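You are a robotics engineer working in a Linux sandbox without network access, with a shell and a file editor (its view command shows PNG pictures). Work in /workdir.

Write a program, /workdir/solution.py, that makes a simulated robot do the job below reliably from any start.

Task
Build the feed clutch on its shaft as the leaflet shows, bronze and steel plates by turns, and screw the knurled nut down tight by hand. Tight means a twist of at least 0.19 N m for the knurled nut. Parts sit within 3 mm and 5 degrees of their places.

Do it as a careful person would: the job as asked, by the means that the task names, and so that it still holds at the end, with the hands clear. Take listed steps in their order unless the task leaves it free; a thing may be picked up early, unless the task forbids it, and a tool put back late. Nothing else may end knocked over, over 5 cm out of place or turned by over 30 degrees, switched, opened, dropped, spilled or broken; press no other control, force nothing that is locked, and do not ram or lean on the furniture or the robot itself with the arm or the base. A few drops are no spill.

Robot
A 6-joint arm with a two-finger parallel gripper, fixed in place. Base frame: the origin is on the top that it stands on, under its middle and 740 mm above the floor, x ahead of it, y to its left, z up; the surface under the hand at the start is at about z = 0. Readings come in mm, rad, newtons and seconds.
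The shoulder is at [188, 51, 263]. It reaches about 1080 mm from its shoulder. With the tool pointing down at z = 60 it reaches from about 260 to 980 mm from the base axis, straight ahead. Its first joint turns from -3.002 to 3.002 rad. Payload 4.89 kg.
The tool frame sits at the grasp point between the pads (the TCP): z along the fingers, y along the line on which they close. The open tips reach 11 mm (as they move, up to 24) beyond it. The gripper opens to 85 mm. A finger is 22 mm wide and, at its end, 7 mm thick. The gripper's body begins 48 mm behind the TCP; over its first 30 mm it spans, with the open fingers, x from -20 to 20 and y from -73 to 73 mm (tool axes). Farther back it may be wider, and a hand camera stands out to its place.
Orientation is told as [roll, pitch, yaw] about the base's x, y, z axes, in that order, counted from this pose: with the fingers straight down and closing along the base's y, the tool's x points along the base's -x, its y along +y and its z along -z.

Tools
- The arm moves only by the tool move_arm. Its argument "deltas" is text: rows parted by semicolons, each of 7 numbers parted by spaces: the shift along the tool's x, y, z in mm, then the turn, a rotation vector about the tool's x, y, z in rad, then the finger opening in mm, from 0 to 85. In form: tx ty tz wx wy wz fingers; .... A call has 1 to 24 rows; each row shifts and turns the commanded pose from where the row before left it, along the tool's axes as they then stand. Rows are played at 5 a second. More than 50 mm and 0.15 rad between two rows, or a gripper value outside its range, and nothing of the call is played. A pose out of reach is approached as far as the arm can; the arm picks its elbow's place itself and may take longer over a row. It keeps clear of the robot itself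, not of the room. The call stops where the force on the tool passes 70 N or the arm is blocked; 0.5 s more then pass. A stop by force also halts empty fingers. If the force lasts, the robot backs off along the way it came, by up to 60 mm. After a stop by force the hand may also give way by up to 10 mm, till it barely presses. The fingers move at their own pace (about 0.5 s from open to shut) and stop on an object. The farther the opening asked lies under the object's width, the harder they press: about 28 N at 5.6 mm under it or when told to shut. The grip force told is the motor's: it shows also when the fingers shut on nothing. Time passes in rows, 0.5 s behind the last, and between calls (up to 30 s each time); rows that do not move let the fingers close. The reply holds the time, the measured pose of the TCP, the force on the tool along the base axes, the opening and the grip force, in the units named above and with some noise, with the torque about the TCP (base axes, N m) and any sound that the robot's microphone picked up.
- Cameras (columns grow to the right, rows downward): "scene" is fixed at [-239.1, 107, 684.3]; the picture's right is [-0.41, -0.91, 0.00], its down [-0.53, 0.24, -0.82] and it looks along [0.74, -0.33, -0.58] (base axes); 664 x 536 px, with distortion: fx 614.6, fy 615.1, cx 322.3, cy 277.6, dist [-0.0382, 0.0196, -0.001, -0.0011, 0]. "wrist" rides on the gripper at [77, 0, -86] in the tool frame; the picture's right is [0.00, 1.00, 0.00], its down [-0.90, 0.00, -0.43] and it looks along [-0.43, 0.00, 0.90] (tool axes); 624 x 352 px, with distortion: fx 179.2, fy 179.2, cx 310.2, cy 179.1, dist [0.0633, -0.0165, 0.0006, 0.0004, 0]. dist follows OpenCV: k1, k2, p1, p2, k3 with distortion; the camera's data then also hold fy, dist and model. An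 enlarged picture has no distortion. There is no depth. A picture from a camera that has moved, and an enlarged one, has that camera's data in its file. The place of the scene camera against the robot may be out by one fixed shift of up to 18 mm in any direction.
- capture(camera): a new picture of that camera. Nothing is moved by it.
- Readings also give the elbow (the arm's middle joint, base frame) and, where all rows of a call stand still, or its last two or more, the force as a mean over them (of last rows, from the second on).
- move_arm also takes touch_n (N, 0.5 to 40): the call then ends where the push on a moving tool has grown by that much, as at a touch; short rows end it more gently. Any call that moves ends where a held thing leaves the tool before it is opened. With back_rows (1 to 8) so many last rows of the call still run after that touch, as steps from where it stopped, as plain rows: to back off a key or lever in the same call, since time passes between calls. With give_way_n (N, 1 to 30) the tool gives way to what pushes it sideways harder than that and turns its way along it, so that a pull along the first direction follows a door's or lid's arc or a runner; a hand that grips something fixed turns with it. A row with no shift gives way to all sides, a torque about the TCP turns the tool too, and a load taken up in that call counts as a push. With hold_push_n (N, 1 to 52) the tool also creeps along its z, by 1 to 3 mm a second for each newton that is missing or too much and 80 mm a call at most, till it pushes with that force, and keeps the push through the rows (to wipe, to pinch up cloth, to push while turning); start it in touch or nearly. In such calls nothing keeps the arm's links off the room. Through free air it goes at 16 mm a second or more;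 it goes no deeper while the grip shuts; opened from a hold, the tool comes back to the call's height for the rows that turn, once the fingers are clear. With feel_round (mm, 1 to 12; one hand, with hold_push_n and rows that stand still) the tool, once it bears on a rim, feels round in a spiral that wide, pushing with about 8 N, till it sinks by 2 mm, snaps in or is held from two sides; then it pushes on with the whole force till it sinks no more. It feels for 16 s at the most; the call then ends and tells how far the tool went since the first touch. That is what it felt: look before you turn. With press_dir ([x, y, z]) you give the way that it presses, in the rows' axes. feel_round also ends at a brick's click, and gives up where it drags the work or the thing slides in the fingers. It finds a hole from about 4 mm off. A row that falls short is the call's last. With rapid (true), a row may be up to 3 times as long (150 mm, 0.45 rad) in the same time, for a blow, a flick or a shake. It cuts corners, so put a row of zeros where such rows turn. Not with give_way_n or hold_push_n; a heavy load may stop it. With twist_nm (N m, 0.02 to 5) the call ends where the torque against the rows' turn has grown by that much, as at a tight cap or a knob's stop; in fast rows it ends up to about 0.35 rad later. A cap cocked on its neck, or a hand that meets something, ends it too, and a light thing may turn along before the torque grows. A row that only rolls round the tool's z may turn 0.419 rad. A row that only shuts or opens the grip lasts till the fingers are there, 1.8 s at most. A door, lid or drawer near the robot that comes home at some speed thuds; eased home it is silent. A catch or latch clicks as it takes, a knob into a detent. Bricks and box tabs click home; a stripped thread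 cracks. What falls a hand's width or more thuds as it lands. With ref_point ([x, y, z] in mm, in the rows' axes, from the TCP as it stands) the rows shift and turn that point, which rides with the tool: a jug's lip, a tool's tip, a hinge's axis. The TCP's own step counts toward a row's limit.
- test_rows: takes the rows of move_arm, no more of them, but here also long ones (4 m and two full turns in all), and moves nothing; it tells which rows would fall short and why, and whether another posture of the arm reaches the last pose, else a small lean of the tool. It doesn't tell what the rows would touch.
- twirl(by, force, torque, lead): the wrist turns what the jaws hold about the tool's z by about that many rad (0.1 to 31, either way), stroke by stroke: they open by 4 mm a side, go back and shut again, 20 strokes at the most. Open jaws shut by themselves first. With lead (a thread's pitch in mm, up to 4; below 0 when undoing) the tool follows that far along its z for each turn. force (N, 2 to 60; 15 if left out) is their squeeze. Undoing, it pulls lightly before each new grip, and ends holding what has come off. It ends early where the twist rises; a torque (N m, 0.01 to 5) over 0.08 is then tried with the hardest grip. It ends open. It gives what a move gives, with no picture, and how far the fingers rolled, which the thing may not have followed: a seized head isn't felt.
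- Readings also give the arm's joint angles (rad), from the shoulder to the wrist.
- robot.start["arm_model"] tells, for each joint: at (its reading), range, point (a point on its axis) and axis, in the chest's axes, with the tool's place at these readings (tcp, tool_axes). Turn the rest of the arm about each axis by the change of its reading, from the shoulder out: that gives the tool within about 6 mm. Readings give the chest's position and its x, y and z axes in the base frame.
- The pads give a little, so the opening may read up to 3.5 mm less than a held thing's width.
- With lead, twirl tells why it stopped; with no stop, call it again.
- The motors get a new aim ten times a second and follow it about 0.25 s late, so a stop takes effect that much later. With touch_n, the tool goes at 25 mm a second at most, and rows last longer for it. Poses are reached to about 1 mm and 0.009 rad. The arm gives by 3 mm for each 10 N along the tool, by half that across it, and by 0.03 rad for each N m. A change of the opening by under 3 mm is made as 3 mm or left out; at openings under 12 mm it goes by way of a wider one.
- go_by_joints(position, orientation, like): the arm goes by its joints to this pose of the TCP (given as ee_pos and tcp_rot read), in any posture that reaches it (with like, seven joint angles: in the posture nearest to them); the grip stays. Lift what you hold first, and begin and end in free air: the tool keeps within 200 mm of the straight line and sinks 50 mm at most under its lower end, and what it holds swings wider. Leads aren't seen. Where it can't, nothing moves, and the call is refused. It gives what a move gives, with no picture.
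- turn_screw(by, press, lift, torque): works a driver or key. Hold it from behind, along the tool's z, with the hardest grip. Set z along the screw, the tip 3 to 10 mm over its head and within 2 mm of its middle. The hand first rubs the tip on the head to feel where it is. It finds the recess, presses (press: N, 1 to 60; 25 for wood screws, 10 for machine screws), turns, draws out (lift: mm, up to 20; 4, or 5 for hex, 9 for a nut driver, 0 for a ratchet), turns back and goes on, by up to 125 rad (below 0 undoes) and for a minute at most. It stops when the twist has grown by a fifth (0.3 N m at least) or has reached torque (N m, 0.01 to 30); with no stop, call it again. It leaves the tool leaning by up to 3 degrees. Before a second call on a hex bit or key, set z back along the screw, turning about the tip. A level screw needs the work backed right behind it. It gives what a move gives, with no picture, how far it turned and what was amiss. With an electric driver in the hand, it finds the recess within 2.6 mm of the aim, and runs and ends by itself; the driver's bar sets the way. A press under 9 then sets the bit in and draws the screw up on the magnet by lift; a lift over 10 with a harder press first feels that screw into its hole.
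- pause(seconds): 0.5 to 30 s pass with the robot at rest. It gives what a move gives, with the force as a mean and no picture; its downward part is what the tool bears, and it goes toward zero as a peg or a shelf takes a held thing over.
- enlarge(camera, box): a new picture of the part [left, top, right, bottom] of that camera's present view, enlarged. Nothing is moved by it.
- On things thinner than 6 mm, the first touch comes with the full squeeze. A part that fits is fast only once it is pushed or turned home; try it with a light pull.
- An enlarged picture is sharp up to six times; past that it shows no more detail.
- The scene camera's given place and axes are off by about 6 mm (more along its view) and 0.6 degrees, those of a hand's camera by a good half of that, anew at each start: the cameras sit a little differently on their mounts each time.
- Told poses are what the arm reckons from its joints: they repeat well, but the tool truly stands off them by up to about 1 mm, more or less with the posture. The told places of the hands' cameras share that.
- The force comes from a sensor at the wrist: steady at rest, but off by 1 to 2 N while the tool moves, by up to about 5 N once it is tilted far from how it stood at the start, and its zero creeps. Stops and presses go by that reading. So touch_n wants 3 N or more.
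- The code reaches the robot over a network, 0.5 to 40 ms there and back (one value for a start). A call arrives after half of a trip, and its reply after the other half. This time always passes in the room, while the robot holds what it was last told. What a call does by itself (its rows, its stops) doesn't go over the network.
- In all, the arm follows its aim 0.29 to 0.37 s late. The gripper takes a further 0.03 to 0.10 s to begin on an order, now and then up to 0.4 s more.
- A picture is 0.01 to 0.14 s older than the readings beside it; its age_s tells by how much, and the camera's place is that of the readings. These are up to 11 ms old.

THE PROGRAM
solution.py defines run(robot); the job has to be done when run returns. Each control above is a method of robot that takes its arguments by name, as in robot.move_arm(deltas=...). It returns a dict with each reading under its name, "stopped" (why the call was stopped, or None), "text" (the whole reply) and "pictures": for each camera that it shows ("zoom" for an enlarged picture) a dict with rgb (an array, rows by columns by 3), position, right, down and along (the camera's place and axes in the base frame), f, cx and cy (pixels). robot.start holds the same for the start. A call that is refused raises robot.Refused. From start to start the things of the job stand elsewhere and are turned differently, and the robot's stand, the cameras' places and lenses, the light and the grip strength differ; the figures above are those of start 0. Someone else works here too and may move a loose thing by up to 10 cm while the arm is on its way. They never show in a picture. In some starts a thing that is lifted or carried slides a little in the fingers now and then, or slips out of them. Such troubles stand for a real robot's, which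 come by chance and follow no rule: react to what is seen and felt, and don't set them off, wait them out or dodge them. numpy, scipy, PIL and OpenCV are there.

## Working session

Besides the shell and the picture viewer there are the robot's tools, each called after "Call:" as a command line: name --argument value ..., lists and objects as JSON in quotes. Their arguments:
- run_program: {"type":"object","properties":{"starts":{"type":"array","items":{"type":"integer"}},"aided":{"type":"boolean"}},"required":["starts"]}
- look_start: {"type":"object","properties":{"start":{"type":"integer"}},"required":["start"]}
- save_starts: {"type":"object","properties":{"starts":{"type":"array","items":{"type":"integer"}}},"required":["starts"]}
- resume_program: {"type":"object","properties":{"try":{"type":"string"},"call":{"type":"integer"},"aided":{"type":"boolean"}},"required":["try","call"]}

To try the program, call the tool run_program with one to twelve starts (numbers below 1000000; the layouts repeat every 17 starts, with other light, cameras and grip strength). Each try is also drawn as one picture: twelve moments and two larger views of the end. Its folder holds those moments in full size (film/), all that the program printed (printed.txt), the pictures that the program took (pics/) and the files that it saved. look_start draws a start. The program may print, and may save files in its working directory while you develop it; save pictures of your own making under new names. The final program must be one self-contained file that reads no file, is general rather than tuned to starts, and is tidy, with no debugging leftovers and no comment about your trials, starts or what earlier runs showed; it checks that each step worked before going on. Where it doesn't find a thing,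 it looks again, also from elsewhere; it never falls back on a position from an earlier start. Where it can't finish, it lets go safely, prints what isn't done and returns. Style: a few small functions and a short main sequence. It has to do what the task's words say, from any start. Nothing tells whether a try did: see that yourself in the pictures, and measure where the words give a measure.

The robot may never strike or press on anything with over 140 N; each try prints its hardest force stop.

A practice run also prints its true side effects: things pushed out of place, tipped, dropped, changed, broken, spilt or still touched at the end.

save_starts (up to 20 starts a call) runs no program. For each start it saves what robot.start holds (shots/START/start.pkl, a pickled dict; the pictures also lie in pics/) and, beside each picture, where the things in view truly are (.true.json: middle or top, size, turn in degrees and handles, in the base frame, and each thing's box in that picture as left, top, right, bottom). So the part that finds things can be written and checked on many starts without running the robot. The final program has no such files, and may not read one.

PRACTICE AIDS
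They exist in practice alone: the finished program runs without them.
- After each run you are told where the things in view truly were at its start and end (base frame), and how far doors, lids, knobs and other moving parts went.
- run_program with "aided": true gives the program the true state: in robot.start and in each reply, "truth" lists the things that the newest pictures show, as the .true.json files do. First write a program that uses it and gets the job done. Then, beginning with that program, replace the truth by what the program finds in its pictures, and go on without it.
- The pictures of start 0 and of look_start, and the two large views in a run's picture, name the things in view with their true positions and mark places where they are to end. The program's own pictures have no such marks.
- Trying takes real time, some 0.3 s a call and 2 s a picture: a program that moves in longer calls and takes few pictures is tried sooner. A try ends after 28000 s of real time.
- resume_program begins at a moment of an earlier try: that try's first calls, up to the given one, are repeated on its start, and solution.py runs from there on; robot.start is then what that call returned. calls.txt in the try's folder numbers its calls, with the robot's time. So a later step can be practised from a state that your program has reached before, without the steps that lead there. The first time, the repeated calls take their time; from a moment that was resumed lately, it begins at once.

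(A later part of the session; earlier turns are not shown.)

Call:
run_program --starts '[57,58,59,60,61,62,63,64,65,66,67,68]'

```text
start 57: the program ran to its end; ended at 842 s after 457 calls; force stops 0; side effects: none; picture: runs/049_start57/film.png
truly, at the start (base frame, mm): thrust ring middle [930.0, -312.0, 26.0], turned -160.0 degrees; clutch drum middle [839.0, -530.0, 24.0], turned 23.0 degrees; splined hub middle [990.0, -279.0, 29.0], turned 24.0 degrees; lugged bronze plate middle [868.0, -143.0, 26.0], turned -176.0 degrees; splined steel plate middle [398.0, -205.0, 26.0], turned -159.0 degrees; lugged bronze plate middle [781.0, -175.0, 26.0], turned -168.0 degrees; splined steel plate middle [306.0, -212.0, 26.0], turned -125.0 degrees; lugged bronze plate middle [695.0, -207.0, 26.0], turned -160.0 degrees; splined steel plate middle [215.0, -219.0, 26.0], turned -91.0 degrees; lugged bronze plate middle [899.0, -228.0, 26.0], turned -152.0 degrees; splined steel plate middle [405.0, -295.0, 26.0], turned -57.0 degrees; lugged bronze plate middle [813.0, -259.0, 26.0], turned -144.0 degrees; pressure plate middle [285.0, -296.0, 21.0], turned -26.0 degrees; clutch spring middle [524.0, -406.0, 12.0], turned -122.0 degrees; spring collar middle [411.0, -385.0, 27.0], turned -176.0 degrees; knurled nut middle [265.0, -446.0, 14.0], turned -144.0 degrees
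truly, at the end (base frame, mm): clutch drum middle [570.0, -325.0, 62.0], turned 89.0 degrees; lugged bronze plate middle [570.0, -325.0, 79.0], turned -179.0 degrees; lugged bronze plate middle [570.0, -325.0, 66.0], turned -178.0 degrees; lugged bronze plate middle [570.0, -324.0, 54.0], turned 180.0 degrees; lugged bronze plate middle [570.0, -324.0, 73.0], turned -179.0 degrees; lugged bronze plate middle [571.0, -324.0, 60.0], turned -179.0 degrees; pressure plate middle [570.0, -325.0, 88.0], turned 64.0 degrees; clutch spring middle [569.0, -325.0, 106.0], turned -164.0 degrees; spring collar middle [570.0, -324.0, 120.0], turned -148.0 degrees; knurled nut middle [570.0, -325.0, 130.0], turned -122.0 degrees; leaflet middle [535.0, -550.0, 133.0], turned 180.0 degrees; parts board middle [811.0, -255.0, 14.0], turned -160.0 degrees; parts board middle [313.0, -297.0, 14.0], turned -176.0 degrees
The clutch is built and its nut is tight.

start 58: the program ran to its end; ended at 671 s after 381 calls; force stops 0; side effects: none; picture: runs/049_start58/film.png
truly, at the start (base frame, mm): thrust ring middle [964.0, -347.0, 26.0], turned -165.0 degrees; clutch drum middle [602.0, -199.0, 24.0], turned -38.0 degrees; splined hub middle [767.0, -401.0, 35.0], turned -131.0 degrees; lugged bronze plate middle [919.0, -173.0, 26.0], turned 179.0 degrees; splined steel plate middle [391.0, -266.0, 26.0], turned -165.0 degrees; lugged bronze plate middle [830.0, -196.0, 26.0], turned -173.0 degrees; splined steel plate middle [299.0, -263.0, 26.0], turned -131.0 degrees; lugged bronze plate middle [740.0, -219.0, 26.0], turned -165.0 degrees; splined steel plate middle [207.0, -259.0, 26.0], turned -97.0 degrees; lugged bronze plate middle [941.0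, -260.0, 26.0], turned -157.0 degrees; splined steel plate middle [387.0, -356.0, 26.0], turned -63.0 degrees; lugged bronze plate middle [852.0, -283.0, 26.0], turned -149.0 degrees; pressure plate middle [286.0, -444.0, 21.0], turned -12.0 degrees; clutch spring middle [426.0, -174.0, 12.0], turned 58.0 degrees; spring collar middle [384.0, -446.0, 27.0], turned 178.0 degrees; knurled nut middle [324.0, -526.0, 7.0], turned 79.0 degrees
truly, at the end (base frame, mm): clutch drum middle [570.0, -325.0, 62.0], turned -90.0 degrees; lugged bronze plate middle [571.0, -325.0, 79.0], turned -179.0 degrees; lugged bronze plate middle [570.0, -325.0, 66.0], turned 179.0 degrees; lugged bronze plate middle [570.0, -325.0, 54.0], turned 178.0 degrees; splined steel plate middle [570.0, -325.0, 76.0], turned -61.0 degrees; lugged bronze plate middle [570.0, -325.0, 73.0], turned 180.0 degrees; lugged bronze plate middle [570.0, -325.0, 60.0], turned 178.0 degrees; pressure plate middle [570.0, -325.0, 88.0], turned 57.0 degrees; clutch spring middle [569.0, -325.0, 106.0], turned 60.0 degrees; spring collar middle [570.0, -325.0, 120.0], turned -160.0 degrees; knurled nut middle [570.0, -325.0, 130.0], turned 113.0 degrees; leaflet middle [694.0, -580.0, 133.0], turned 180.0 degrees; parts board middle [296.0, -348.0, 14.0], turned 178.0 degrees; parts board middle [851.0, -278.0, 14.0], turned -165.0 degrees
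The clutch is built and its nut is tight.

start 59: the program ran to its end; ended at 746 s after 432 calls; force stops 0; side effects: none; picture: runs/049_start59/film.png
truly, at the start (base frame, mm): thrust ring middle [931.0, -393.0, 26.0], turned 179.0 degrees; clutch drum middle [1041.0, -286.0, 24.0], turned 24.0 degrees; splined hub middle [629.0, -334.0, 28.0], turned 77.0 degrees; lugged bronze plate middle [934.0, -213.0, 26.0], turned 163.0 degrees; splined steel plate middle [459.0, -127.0, 26.0], turned -160.0 degrees; lugged bronze plate middle [842.0, -211.0, 26.0], turned 171.0 degrees; splined steel plate middle [367.0, -131.0, 26.0], turned -126.0 degrees; lugged bronze plate middle [750.0, -210.0, 26.0], turned 179.0 degrees; splined steel plate middle [275.0, -135.0, 26.0], turned -92.0 degrees; lugged bronze plate middle [932.0, -303.0, 26.0], turned -173.0 degrees; splined steel plate middle [463.0, -217.0, 26.0], turned -58.0 degrees; lugged bronze plate middle [840.0, -301.0, 26.0], turned -165.0 degrees; pressure plate middle [350.0, -272.0, 21.0], turned -161.0 degrees; clutch spring middle [283.0, -366.0, 18.0], turned -112.0 degrees; spring collar middle [467.0, -307.0, 27.0], turned -177.0 degrees; knurled nut middle [374.0, -471.0, 7.0], turned 177.0 degrees
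truly, at the end (base frame, mm): clutch drum middle [620.0, -275.0, 62.0], turned 0.0 degrees; lugged bronze plate middle [620.0, -276.0, 79.0], turned 179.0 degrees; lugged bronze plate middle [620.0, -276.0, 66.0], turned 179.0 degrees; lugged bronze plate middle [620.0, -275.0, 54.0], turned 179.0 degrees; lugged bronze plate middle [620.0, -276.0, 73.0], turned 179.0 degrees; lugged bronze plate middle [620.0, -275.0, 60.0], turned 179.0 degrees; pressure plate middle [620.0, -275.0, 87.0], turned -124.0 degrees; clutch spring middle [620.0, -275.0, 105.0], turned -61.0 degrees; spring collar middle [620.0, -275.0, 119.0], turned -171.0 degrees; knurled nut middle [620.0, -275.0, 130.0], turned -151.0 degrees; leaflet middle [665.0, -558.0, 133.0], turned 177.0 degrees; parts board middle [840.0, -296.0, 14.0], turned 179.0 degrees; parts board middle [371.0, -216.0, 14.0], turned -177.0 degrees
Setback: the splined hub slipped out of the fingers.
Setback: the steel plate slipped out of the fingers.
Setback: the steel plate slipped out of the fingers.
Setback: the pressure plate has moved.
The clutch is built and its nut is tight.

start 60: the program ran to its end; ended at 653 s after 368 calls; force stops 0; side effects: none; picture: runs/049_start60/film.png
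truly, at the start (base frame, mm): thrust ring middle [940.0, -336.0, 26.0], turned -167.0 degrees; clutch drum middle [1039.0, -251.0, 24.0], turned -107.0 degrees; splined hub middle [893.0, -404.0, 28.0], turned 9.0 degrees; lugged bronze plate middle [901.0, -161.0, 26.0], turned 177.0 degrees; splined steel plate middle [492.0, -187.0, 26.0], turned -179.0 degrees; lugged bronze plate middle [811.0, -181.0, 26.0], turned -175.0 degrees; splined steel plate middle [403.0, -163.0, 26.0], turned -145.0 degrees; lugged bronze plate middle [721.0, -201.0, 26.0], turned -167.0 degrees; splined steel plate middle [315.0, -138.0, 26.0], turned -111.0 degrees; lugged bronze plate middle [920.0, -248.0, 26.0], turned -159.0 degrees; splined steel plate middle [468.0, -274.0, 26.0], turned -77.0 degrees; lugged bronze plate middle [831.0, -269.0, 26.0], turned -151.0 degrees; pressure plate middle [342.0, -234.0, 21.0], turned 66.0 degrees; clutch spring middle [226.0, -285.0, 26.0], turned 149.0 degrees; spring collar middle [444.0, -361.0, 27.0], turned 164.0 degrees; knurled nut middle [375.0, -322.0, 21.0], turned 43.0 degrees
truly, at the end (base frame, mm): clutch drum middle [620.0, -275.0, 62.0], turned -91.0 degrees; lugged bronze plate middle [620.0, -275.0, 79.0], turned 179.0 degrees; lugged bronze plate middle [620.0, -275.0, 66.0], turned 179.0 degrees; lugged bronze plate middle [621.0, -274.0, 54.0], turned -179.0 degrees; lugged bronze plate middle [619.0, -275.0, 73.0], turned 179.0 degrees; lugged bronze plate middle [620.0, -275.0, 60.0], turned 179.0 degrees; pressure plate middle [620.0, -275.0, 88.0], turned 118.0 degrees; clutch spring middle [620.0, -274.0, 106.0], turned -177.0 degrees; spring collar middle [620.0, -276.0, 120.0], turned 177.0 degrees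; knurled nut middle [620.0, -275.0, 130.0], turned 62.0 degrees; parts board middle [829.0, -264.0, 14.0], turned -167.0 degrees; leaflet middle [636.0, -580.0, 133.0], turned -180.0 degrees; parts board middle [381.0, -245.0, 14.0], turned 164.0 degrees
The clutch is built and its nut is tight.

start 61: the program ran to its end; ended at 770 s after 432 calls; force stops 0; side effects: none; picture: runs/049_start61/film.png
truly, at the start (base frame, mm): thrust ring middle [894.0, -330.0, 26.0], turned -168.0 degrees; clutch drum middle [712.0, -381.0, 38.0], turned -51.0 degrees; splined hub middle [996.0, -342.0, 21.0], turned -83.0 degrees; lugged bronze plate middle [857.0, -154.0, 26.0], turned 176.0 degrees; splined steel plate middle [463.0, -186.0, 26.0], turned -164.0 degrees; lugged bronze plate middle [767.0, -173.0, 26.0], turned -176.0 degrees; splined steel plate middle [371.0, -185.0, 26.0], turned -130.0 degrees; lugged bronze plate middle [677.0, -191.0, 26.0], turned -168.0 degrees; splined steel plate middle [279.0, -184.0, 26.0], turned -96.0 degrees; lugged bronze plate middle [875.0, -242.0, 26.0], turned -160.0 degrees; splined steel plate middle [462.0, -276.0, 26.0], turned -62.0 degrees; lugged bronze plate middle [785.0, -261.0, 26.0], turned -152.0 degrees; pressure plate middle [370.0, -275.0, 21.0], turned 179.0 degrees; clutch spring middle [306.0, -311.0, 26.0], turned 129.0 degrees; spring collar middle [461.0, -366.0, 27.0], turned 179.0 degrees; knurled nut middle [343.0, -407.0, 17.0], turned 169.0 degrees
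truly, at the end (base frame, mm): clutch drum middle [570.0, -325.0, 62.0], turned -90.0 degrees; lugged bronze plate middle [570.0, -325.0, 79.0], turned -180.0 degrees; lugged bronze plate middle [570.0, -325.0, 66.0], turned -179.0 degrees; lugged bronze plate middle [570.0, -325.0, 54.0], turned 178.0 degrees; lugged bronze plate middle [571.0, -324.0, 73.0], turned 180.0 degrees; lugged bronze plate middle [570.0, -325.0, 60.0], turned -178.0 degrees; pressure plate middle [570.0, -325.0, 88.0], turned -120.0 degrees; clutch spring middle [570.0, -324.0, 106.0], turned 159.0 degrees; spring collar middle [570.0, -325.0, 120.0], turned -165.0 degrees; knurled nut middle [570.0, -325.0, 130.0], turned -148.0 degrees; parts board middle [369.0, -270.0, 14.0], turned 179.0 degrees; leaflet middle [460.0, -610.0, 133.0], turned 179.0 degrees; parts board middle [784.0, -256.0, 14.0], turned -168.0 degrees
The clutch is built and its nut is tight.

start 62: the program ran to its end; ended at 830 s after 456 calls; force stops 0; side effects: none; picture: runs/049_start62/film.png
truly, at the start (base frame, mm): thrust ring middle [896.0, -266.0, 26.0], turned -161.0 degrees; clutch drum middle [681.0, -315.0, 38.0], turned 167.0 degrees; splined hub middle [963.0, -320.0, 21.0], turned -120.0 degrees; lugged bronze plate middle [836.0, -96.0, 26.0], turned -177.0 degrees; splined steel plate middle [377.0, -220.0, 26.0], turned -163.0 degrees; lugged bronze plate middle [749.0, -127.0, 26.0], turned -169.0 degrees; splined steel plate middle [285.0, -220.0, 26.0], turned -129.0 degrees; lugged bronze plate middle [663.0, -157.0, 26.0], turned -161.0 degrees; splined steel plate middle [193.0, -220.0, 26.0], turned -95.0 degrees; lugged bronze plate middle [866.0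, -181.0, 26.0], turned -153.0 degrees; splined steel plate middle [377.0, -310.0, 26.0], turned -61.0 degrees; lugged bronze plate middle [779.0, -211.0, 26.0], turned -145.0 degrees; pressure plate middle [285.0, -310.0, 21.0], turned 180.0 degrees; clutch spring middle [259.0, -146.0, 12.0], turned -60.0 degrees; spring collar middle [377.0, -400.0, 27.0], turned 180.0 degrees; knurled nut middle [267.0, -459.0, 7.0], turned 167.0 degrees
truly, at the end (base frame, mm): clutch drum middle [520.0, -275.0, 62.0], turned 172.0 degrees; lugged bronze plate middle [520.0, -274.0, 79.0], turned 172.0 degrees; lugged bronze plate middle [521.0, -275.0, 66.0], turned 172.0 degrees; lugged bronze plate middle [520.0, -275.0, 54.0], turned 176.0 degrees; lugged bronze plate middle [521.0, -275.0, 73.0], turned 172.0 degrees; lugged bronze plate middle [520.0, -275.0, 60.0], turned 173.0 degrees; pressure plate middle [520.0, -275.0, 88.0], turned -126.0 degrees; clutch spring middle [521.0, -275.0, 106.0], turned -28.0 degrees; spring collar middle [520.0, -275.0, 120.0], turned -163.0 degrees; knurled nut middle [520.0, -275.0, 130.0], turned -145.0 degrees; leaflet middle [527.0, -580.0, 133.0], turned 180.0 degrees; parts board middle [285.0, -305.0, 14.0], turned 180.0 degrees; parts board middle [778.0, -207.0, 14.0], turned -161.0 degrees
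The clutch is built and its nut is tight.

start 63: the program ran to its end; ended at 739 s after 409 calls; force stops 0; side effects: none; picture: runs/049_start63/film.png
truly, at the start (base frame, mm): thrust ring middle [955.0, -353.0, 26.0], turned -175.0 degrees; clutch drum middle [613.0, -187.0, 24.0], turned -38.0 degrees; splined hub middle [619.0, -352.0, 21.0], turned -108.0 degrees; lugged bronze plate middle [939.0, -173.0, 26.0], turned 169.0 degrees; splined steel plate middle [387.0, -196.0, 26.0], turned -169.0 degrees; lugged bronze plate middle [848.0, -182.0, 26.0], turned 177.0 degrees; splined steel plate middle [296.0, -186.0, 26.0], turned -135.0 degrees; lugged bronze plate middle [756.0, -190.0, 26.0], turned -175.0 degrees; splined steel plate middle [204.0, -176.0, 26.0], turned -101.0 degrees; lugged bronze plate middle [947.0, -263.0, 26.0], turned -167.0 degrees; splined steel plate middle [377.0, -285.0, 26.0], turned -67.0 degrees; lugged bronze plate middle [856.0, -271.0, 26.0], turned -159.0 degrees; pressure plate middle [208.0, -329.0, 21.0], turned 90.0 degrees; clutch spring middle [208.0, -407.0, 18.0], turned -92.0 degrees; spring collar middle [368.0, -375.0, 27.0], turned 174.0 degrees; knurled nut middle [307.0, -410.0, 18.0], turned 173.0 degrees
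truly, at the end (base frame, mm): clutch drum middle [570.0, -275.0, 62.0], turned -81.0 degrees; lugged bronze plate middle [570.0, -275.0, 79.0], turned 99.0 degrees; lugged bronze plate middle [570.0, -275.0, 66.0], turned -171.0 degrees; lugged bronze plate middle [570.0, -275.0, 54.0], turned -175.0 degrees; lugged bronze plate middle [571.0, -276.0, 73.0], turned -174.0 degrees; lugged bronze plate middle [570.0, -275.0, 60.0], turned -174.0 degrees; pressure plate middle [570.0, -275.0, 88.0], turned -176.0 degrees; clutch spring middle [570.0, -275.0, 106.0], turned -41.0 degrees; spring collar middle [570.0, -275.0, 120.0], turned -160.0 degrees; knurled nut middle [570.0, -275.0, 130.0], turned -165.0 degrees; leaflet middle [501.0, -547.0, 133.0], turned -177.0 degrees; parts board middle [287.0, -271.0, 14.0], turned 174.0 degrees; parts board middle [855.0, -266.0, 14.0], turned -175.0 degrees
The clutch is built and its nut is tight.

start 64: the program ran to its end; ended at 683 s after 373 calls; force stops 0; side effects: none; picture: runs/049_start64/film.png
truly, at the start (base frame, mm): thrust ring middle [848.0, -412.0, 26.0], turned 178.0 degrees; clutch drum middle [738.0, -127.0, 24.0], turned 154.0 degrees; splined hub middle [505.0, -365.0, 21.0], turned -134.0 degrees; lugged bronze plate middle [854.0, -232.0, 26.0], turned 162.0 degrees; splined steel plate middle [352.0, -227.0, 26.0], turned -169.0 degrees; lugged bronze plate middle [763.0, -229.0, 26.0], turned 170.0 degrees; splined steel plate middle [261.0, -217.0, 26.0], turned -135.0 degrees; lugged bronze plate middle [671.0, -225.0, 26.0], turned 178.0 degrees; splined steel plate middle [169.0, -208.0, 26.0], turned -101.0 degrees; lugged bronze plate middle [851.0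, -322.0, 26.0], turned -174.0 degrees; splined steel plate middle [343.0, -316.0, 26.0], turned -67.0 degrees; lugged bronze plate middle [759.0, -319.0, 26.0], turned -166.0 degrees; pressure plate middle [251.0, -307.0, 21.0], turned 174.0 degrees; clutch spring middle [448.0, -271.0, 18.0], turned 48.0 degrees; spring collar middle [334.0, -406.0, 27.0], turned 174.0 degrees; knurled nut middle [262.0, -380.0, 21.0], turned -177.0 degrees
truly, at the end (base frame, mm): clutch drum middle [520.0, -275.0, 62.0], turned 91.0 degrees; lugged bronze plate middle [520.0, -274.0, 79.0], turned -180.0 degrees; lugged bronze plate middle [520.0, -276.0, 66.0], turned 179.0 degrees; lugged bronze plate middle [520.0, -275.0, 54.0], turned 179.0 degrees; lugged bronze plate middle [520.0, -274.0, 73.0], turned -180.0 degrees; lugged bronze plate middle [520.0, -276.0, 60.0], turned -179.0 degrees; pressure plate middle [520.0, -275.0, 88.0], turned -121.0 degrees; clutch spring middle [520.0, -275.0, 106.0], turned -15.0 degrees; spring collar middle [520.0, -276.0, 120.0], turned -151.0 degrees; knurled nut middle [520.0, -275.0, 130.0], turned -147.0 degrees; leaflet middle [520.0, -564.0, 133.0], turned 180.0 degrees; parts board middle [759.0, -314.0, 14.0], turned 178.0 degrees; parts board middle [252.0, -302.0, 14.0], turned 174.0 degrees
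The clutch is built and its nut is tight.

start 65: the program ran to its end; ended at 672 s after 378 calls; force stops 0; side effects: none; picture: runs/049_start65/film.png
truly, at the start (base frame, mm): thrust ring middle [771.0, -418.0, 26.0], turned 179.0 degrees; clutch drum middle [891.0, -246.0, 24.0], turned -118.0 degrees; splined hub middle [846.0, -426.0, 21.0], turned -147.0 degrees; lugged bronze plate middle [774.0, -238.0, 26.0], turned 163.0 degrees; splined steel plate middle [297.0, -257.0, 26.0], turned -159.0 degrees; lugged bronze plate middle [682.0, -237.0, 26.0], turned 171.0 degrees; splined steel plate middle [206.0, -263.0, 26.0], turned -125.0 degrees; lugged bronze plate middle [590.0, -235.0, 26.0], turned 179.0 degrees; splined steel plate middle [114.0, -270.0, 26.0], turned -91.0 degrees; lugged bronze plate middle [773.0, -328.0, 26.0], turned -173.0 degrees; splined steel plate middle [304.0, -346.0, 26.0], turned -57.0 degrees; lugged bronze plate middle [681.0, -327.0, 26.0], turned -165.0 degrees; pressure plate middle [192.0, -358.0, 21.0], turned 48.0 degrees; clutch spring middle [399.0, -366.0, 18.0], turned 1.0 degrees; spring collar middle [310.0, -436.0, 27.0], turned -176.0 degrees; knurled nut middle [164.0, -499.0, 14.0], turned 67.0 degrees
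truly, at the end (base frame, mm): clutch drum middle [470.0, -325.0, 62.0], turned -179.0 degrees; lugged bronze plate middle [470.0, -325.0, 79.0], turned 89.0 degrees; lugged bronze plate middle [470.0, -326.0, 67.0], turned 179.0 degrees; lugged bronze plate middle [470.0, -324.0, 54.0], turned 179.0 degrees; lugged bronze plate middle [470.0, -324.0, 73.0], turned 179.0 degrees; lugged bronze plate middle [469.0, -324.0, 60.0], turned 179.0 degrees; pressure plate middle [470.0, -325.0, 88.0], turned 118.0 degrees; clutch spring middle [470.0, -324.0, 106.0], turned 44.0 degrees; spring collar middle [470.0, -326.0, 120.0], turned -144.0 degrees; knurled nut middle [470.0, -325.0, 130.0], turned 110.0 degrees; leaflet middle [428.0, -609.0, 133.0], turned -178.0 degrees; parts board middle [681.0, -322.0, 14.0], turned 179.0 degrees; parts board middle [212.0, -348.0, 14.0], turned -176.0 degrees
The clutch is built and its nut is tight.

start 66: the program ran to its end; ended at 699 s after 396 calls; force stops 0; side effects: none; picture: runs/049_start66/film.png
truly, at the start (base frame, mm): thrust ring middle [116.0, 545.0, 26.0], turned -45.0 degrees; clutch drum middle [325.0, 274.0, 24.0], turned 112.0 degrees; splined hub middle [-72.0, 317.0, 21.0], turned 31.0 degrees; lugged bronze plate middle [-12.0, 418.0, 26.0], turned -61.0 degrees; splined steel plate middle [319.0, -52.0, 26.0], turned -3.0 degrees; lugged bronze plate middle [53.0, 353.0, 26.0], turned -53.0 degrees; splined steel plate middle [405.0, -83.0, 26.0], turned 31.0 degrees; lugged bronze plate middle [118.0, 288.0, 26.0], turned -45.0 degrees; splined steel plate middle [492.0, -115.0, 26.0], turned 65.0 degrees; lugged bronze plate middle [52.0, 481.0, 26.0], turned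 -37.0 degrees; splined steel plate middle [350.0, 33.0, 26.0], turned 99.0 degrees; lugged bronze plate middle [117.0, 416.0, 26.0], turned -29.0 degrees; pressure plate middle [436.0, 1.0, 21.0], turned -20.0 degrees; clutch spring middle [240.0, 141.0, 18.0], turned 4.0 degrees; spring collar middle [381.0, 118.0, 27.0], turned -20.0 degrees; knurled nut middle [496.0, 53.0, 21.0], turned -103.0 degrees
truly, at the end (base frame, mm): clutch drum middle [251.0, 209.0, 62.0], turned 136.0 degrees; lugged bronze plate middle [251.0, 208.0, 73.0], turned -42.0 degrees; lugged bronze plate middle [251.0, 208.0, 60.0], turned -43.0 degrees; lugged bronze plate middle [251.0, 209.0, 54.0], turned -41.0 degrees; lugged bronze plate middle [250.0, 209.0, 79.0], turned -42.0 degrees; lugged bronze plate middle [251.0, 208.0, 66.0], turned -41.0 degrees; pressure plate middle [251.0, 209.0, 88.0], turned 20.0 degrees; clutch spring middle [250.0, 210.0, 106.0], turned 85.0 degrees; spring collar middle [251.0, 209.0, 120.0], turned -1.0 degrees; knurled nut middle [251.0, 209.0, 130.0], turned -74.0 degrees; leaflet middle [460.0, 419.0, 133.0], turned -46.0 degrees; parts board middle [114.0, 413.0, 14.0], turned -45.0 degrees; parts board middle [434.0, -3.0, 14.0], turned -20.0 degrees
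The clutch is built and its nut is tight.

start 67: the program ran to its end; ended at 730 s after 424 calls; force stops 0; side effects: none; picture: runs/049_start67/film.png
truly, at the start (base frame, mm): thrust ring middle [902.0, -395.0, 26.0], turned 174.0 degrees; clutch drum middle [602.0, -407.0, 24.0], turned 9.0 degrees; splined hub middle [837.0, -537.0, 21.0], turned -123.0 degrees; lugged bronze plate middle [919.0, -215.0, 26.0], turned 158.0 degrees; splined steel plate middle [439.0, -233.0, 26.0], turned -161.0 degrees; lugged bronze plate middle [828.0, -207.0, 26.0], turned 166.0 degrees; splined steel plate middle [348.0, -237.0, 26.0], turned -127.0 degrees; lugged bronze plate middle [736.0, -198.0, 26.0], turned 174.0 degrees; splined steel plate middle [256.0, -240.0, 26.0], turned -93.0 degrees; lugged bronze plate middle [911.0, -305.0, 26.0], turned -178.0 degrees; splined steel plate middle [443.0, -323.0, 26.0], turned -59.0 degrees; lugged bronze plate middle [819.0, -296.0, 26.0], turned -170.0 degrees; pressure plate middle [282.0, -353.0, 21.0], turned -22.0 degrees; clutch spring middle [265.0, -515.0, 12.0], turned 97.0 degrees; spring collar middle [446.0, -413.0, 27.0], turned -178.0 degrees; knurled nut middle [362.0, -437.0, 21.0], turned -36.0 degrees
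truly, at the end (base frame, mm): clutch drum middle [570.0, -325.0, 62.0], turned 0.0 degrees; lugged bronze plate middle [570.0, -325.0, 79.0], turned -180.0 degrees; lugged bronze plate middle [570.0, -326.0, 66.0], turned -180.0 degrees; lugged bronze plate middle [569.0, -325.0, 54.0], turned 179.0 degrees; lugged bronze plate middle [570.0, -326.0, 73.0], turned -180.0 degrees; lugged bronze plate middle [571.0, -325.0, 60.0], turned -180.0 degrees; pressure plate middle [570.0, -325.0, 88.0], turned 58.0 degrees; clutch spring middle [570.0, -325.0, 106.0], turned 129.0 degrees; spring collar middle [570.0, -325.0, 120.0], turned -165.0 degrees; knurled nut middle [570.0, -325.0, 130.0], turned -6.0 degrees; leaflet middle [562.0, -611.0, 133.0], turned -174.0 degrees; parts board middle [351.0, -322.0, 14.0], turned -178.0 degrees; parts board middle [820.0, -291.0, 14.0], turned 174.0 degrees
The clutch is built and its nut is tight.

start 68: the program ran to its end; ended at 787 s after 436 calls; force stops 0; side effects: none; picture: runs/049_start68/film.png
truly, at the start (base frame, mm): thrust ring middle [864.0, -394.0, 26.0], turned 175.0 degrees; clutch drum middle [945.0, -409.0, 24.0], turned -70.0 degrees; splined hub middle [637.0, -376.0, 35.0], turned -137.0 degrees; lugged bronze plate middle [879.0, -214.0, 26.0], turned 159.0 degrees; splined steel plate middle [399.0, -184.0, 26.0], turned -158.0 degrees; lugged bronze plate middle [787.0, -207.0, 26.0], turned 167.0 degrees; splined steel plate middle [307.0, -192.0, 26.0], turned -124.0 degrees; lugged bronze plate middle [696.0, -199.0, 26.0], turned 175.0 degrees; splined steel plate middle [216.0, -201.0, 26.0], turned -90.0 degrees; lugged bronze plate middle [872.0, -304.0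, 26.0], turned -177.0 degrees; splined steel plate middle [407.0, -274.0, 26.0], turned -56.0 degrees; lugged bronze plate middle [780.0, -296.0, 26.0], turned -169.0 degrees; pressure plate middle [274.0, -360.0, 21.0], turned -145.0 degrees; clutch spring middle [111.0, -335.0, 12.0], turned -101.0 degrees; spring collar middle [415.0, -363.0, 27.0], turned -175.0 degrees; knurled nut middle [299.0, -421.0, 15.0], turned 82.0 degrees
truly, at the end (base frame, mm): clutch drum middle [520.0, -275.0, 62.0], turned -86.0 degrees; lugged bronze plate middle [519.0, -275.0, 79.0], turned -85.0 degrees; lugged bronze plate middle [520.0, -275.0, 66.0], turned -177.0 degrees; lugged bronze plate middle [520.0, -275.0, 54.0], turned -178.0 degrees; lugged bronze plate middle [520.0, -276.0, 73.0], turned -177.0 degrees; lugged bronze plate middle [520.0, -275.0, 60.0], turned -179.0 degrees; pressure plate middle [520.0, -275.0, 87.0], turned -117.0 degrees; clutch spring middle [519.0, -275.0, 105.0], turned -75.0 degrees; spring collar middle [520.0, -276.0, 119.0], turned -157.0 degrees; knurled nut middle [520.0, -275.0, 130.0], turned 120.0 degrees; parts board middle [315.0, -277.0, 14.0], turned -175.0 degrees; leaflet middle [448.0, -563.0, 133.0], turned -179.0 degrees; parts board middle [780.0, -291.0, 14.0], turned 175.0 degrees
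Setback: the bronze plate slipped out of the fingers.
Setback: the pressure plate has moved.
The clutch is built and its nut is tight.
```

View /workdir/runs/049_start59/film.png

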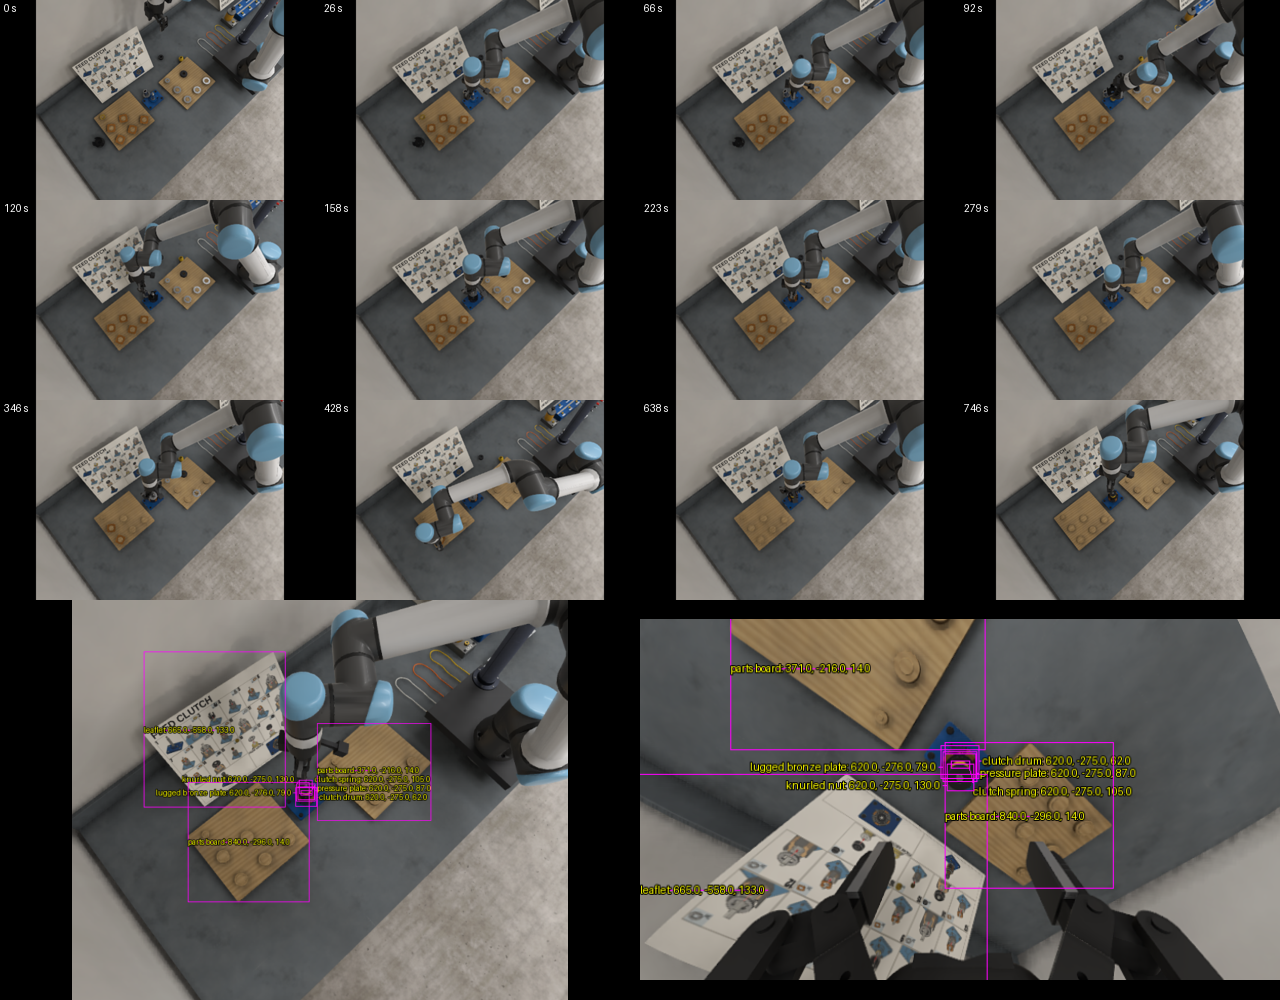

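```bash
cd /workdir; ls runs/049_start59/film runs/049_start59/pics | head -30; ls runs/049_start59/pics | tail -4; for s in 57 58 59 60 61 62 63 64 65 66 67 68; do echo "$s: $(cat runs/049_start$s/printed.txt | tr '\n' ' ' | cut -c1-250)"; done
```

```text
runs/049_start59/film:
00_0s.png
01_26s.png
02_66s.png
03_92s.png
04_120s.png
05_158s.png
06_223s.png
07_279s.png
08_346s.png
09_428s.png
10_638s.png
11_746s.png

runs/049_start59/pics:
000_scene.json
000_scene.png
000_wrist.json
000_wrist.png
002_zoom.json
002_zoom.png
005_zoom.json
005_zoom.png
006_zoom.json
006_zoom.png
007_zoom.json
007_zoom.png
009_zoom.json
009_zoom.png
010_zoom.json
460_zoom.json
460_zoom.png
479_zoom.json
479_zoom.png
57: The clutch is built and its nut is tight. 
58: The clutch is built and its nut is tight. 
59: Setback: the splined hub slipped out of the fingers. Setback: the steel plate slipped out of the fingers. Setback: the steel plate slipped out of the fingers. Setback: the pressure plate has moved. The clutch is built and its nut is tight. 
60: The clutch is built and its nut is tight. 
61: The clutch is built and its nut is tight. 
62: The clutch is built and its nut is tight. 
63: The clutch is built and its nut is tight. 
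64: The clutch is built and its nut is tight. 
65: The clutch is built and its nut is tight. 
66: The clutch is built and its nut is tight. 
67: The clutch is built and its nut is tight. 
68: Setback: the bronze plate slipped out of the fingers. Setback: the pressure plate has moved. The clutch is built and its nut is tight. 
```

```bash
cd /workdir && python3 - <<'E'
import glob,cv2,numpy as np
T=[]
for s in range(57,69):
    f=sorted(glob.glob(f'runs/049_start{s}/pics/*_zoom.png'))[-1]
    im=cv2.imread(f); h,w=im.shape[:2]; im=im[:,w//2-h//2:w//2+h//2]
    im=cv2.resize(im,(330,330)); im=np.uint8(255*(im/255.)**0.7)
    cv2.putText(im,str(s),(6,24),0,0.8,(0,255,255),2); T.append(im)
cv2.imwrite('my/ends.png',np.vstack([np.hstack(T[i:i+4]) for i in (0,4,8)]))
E
```

```text
(no output)
```

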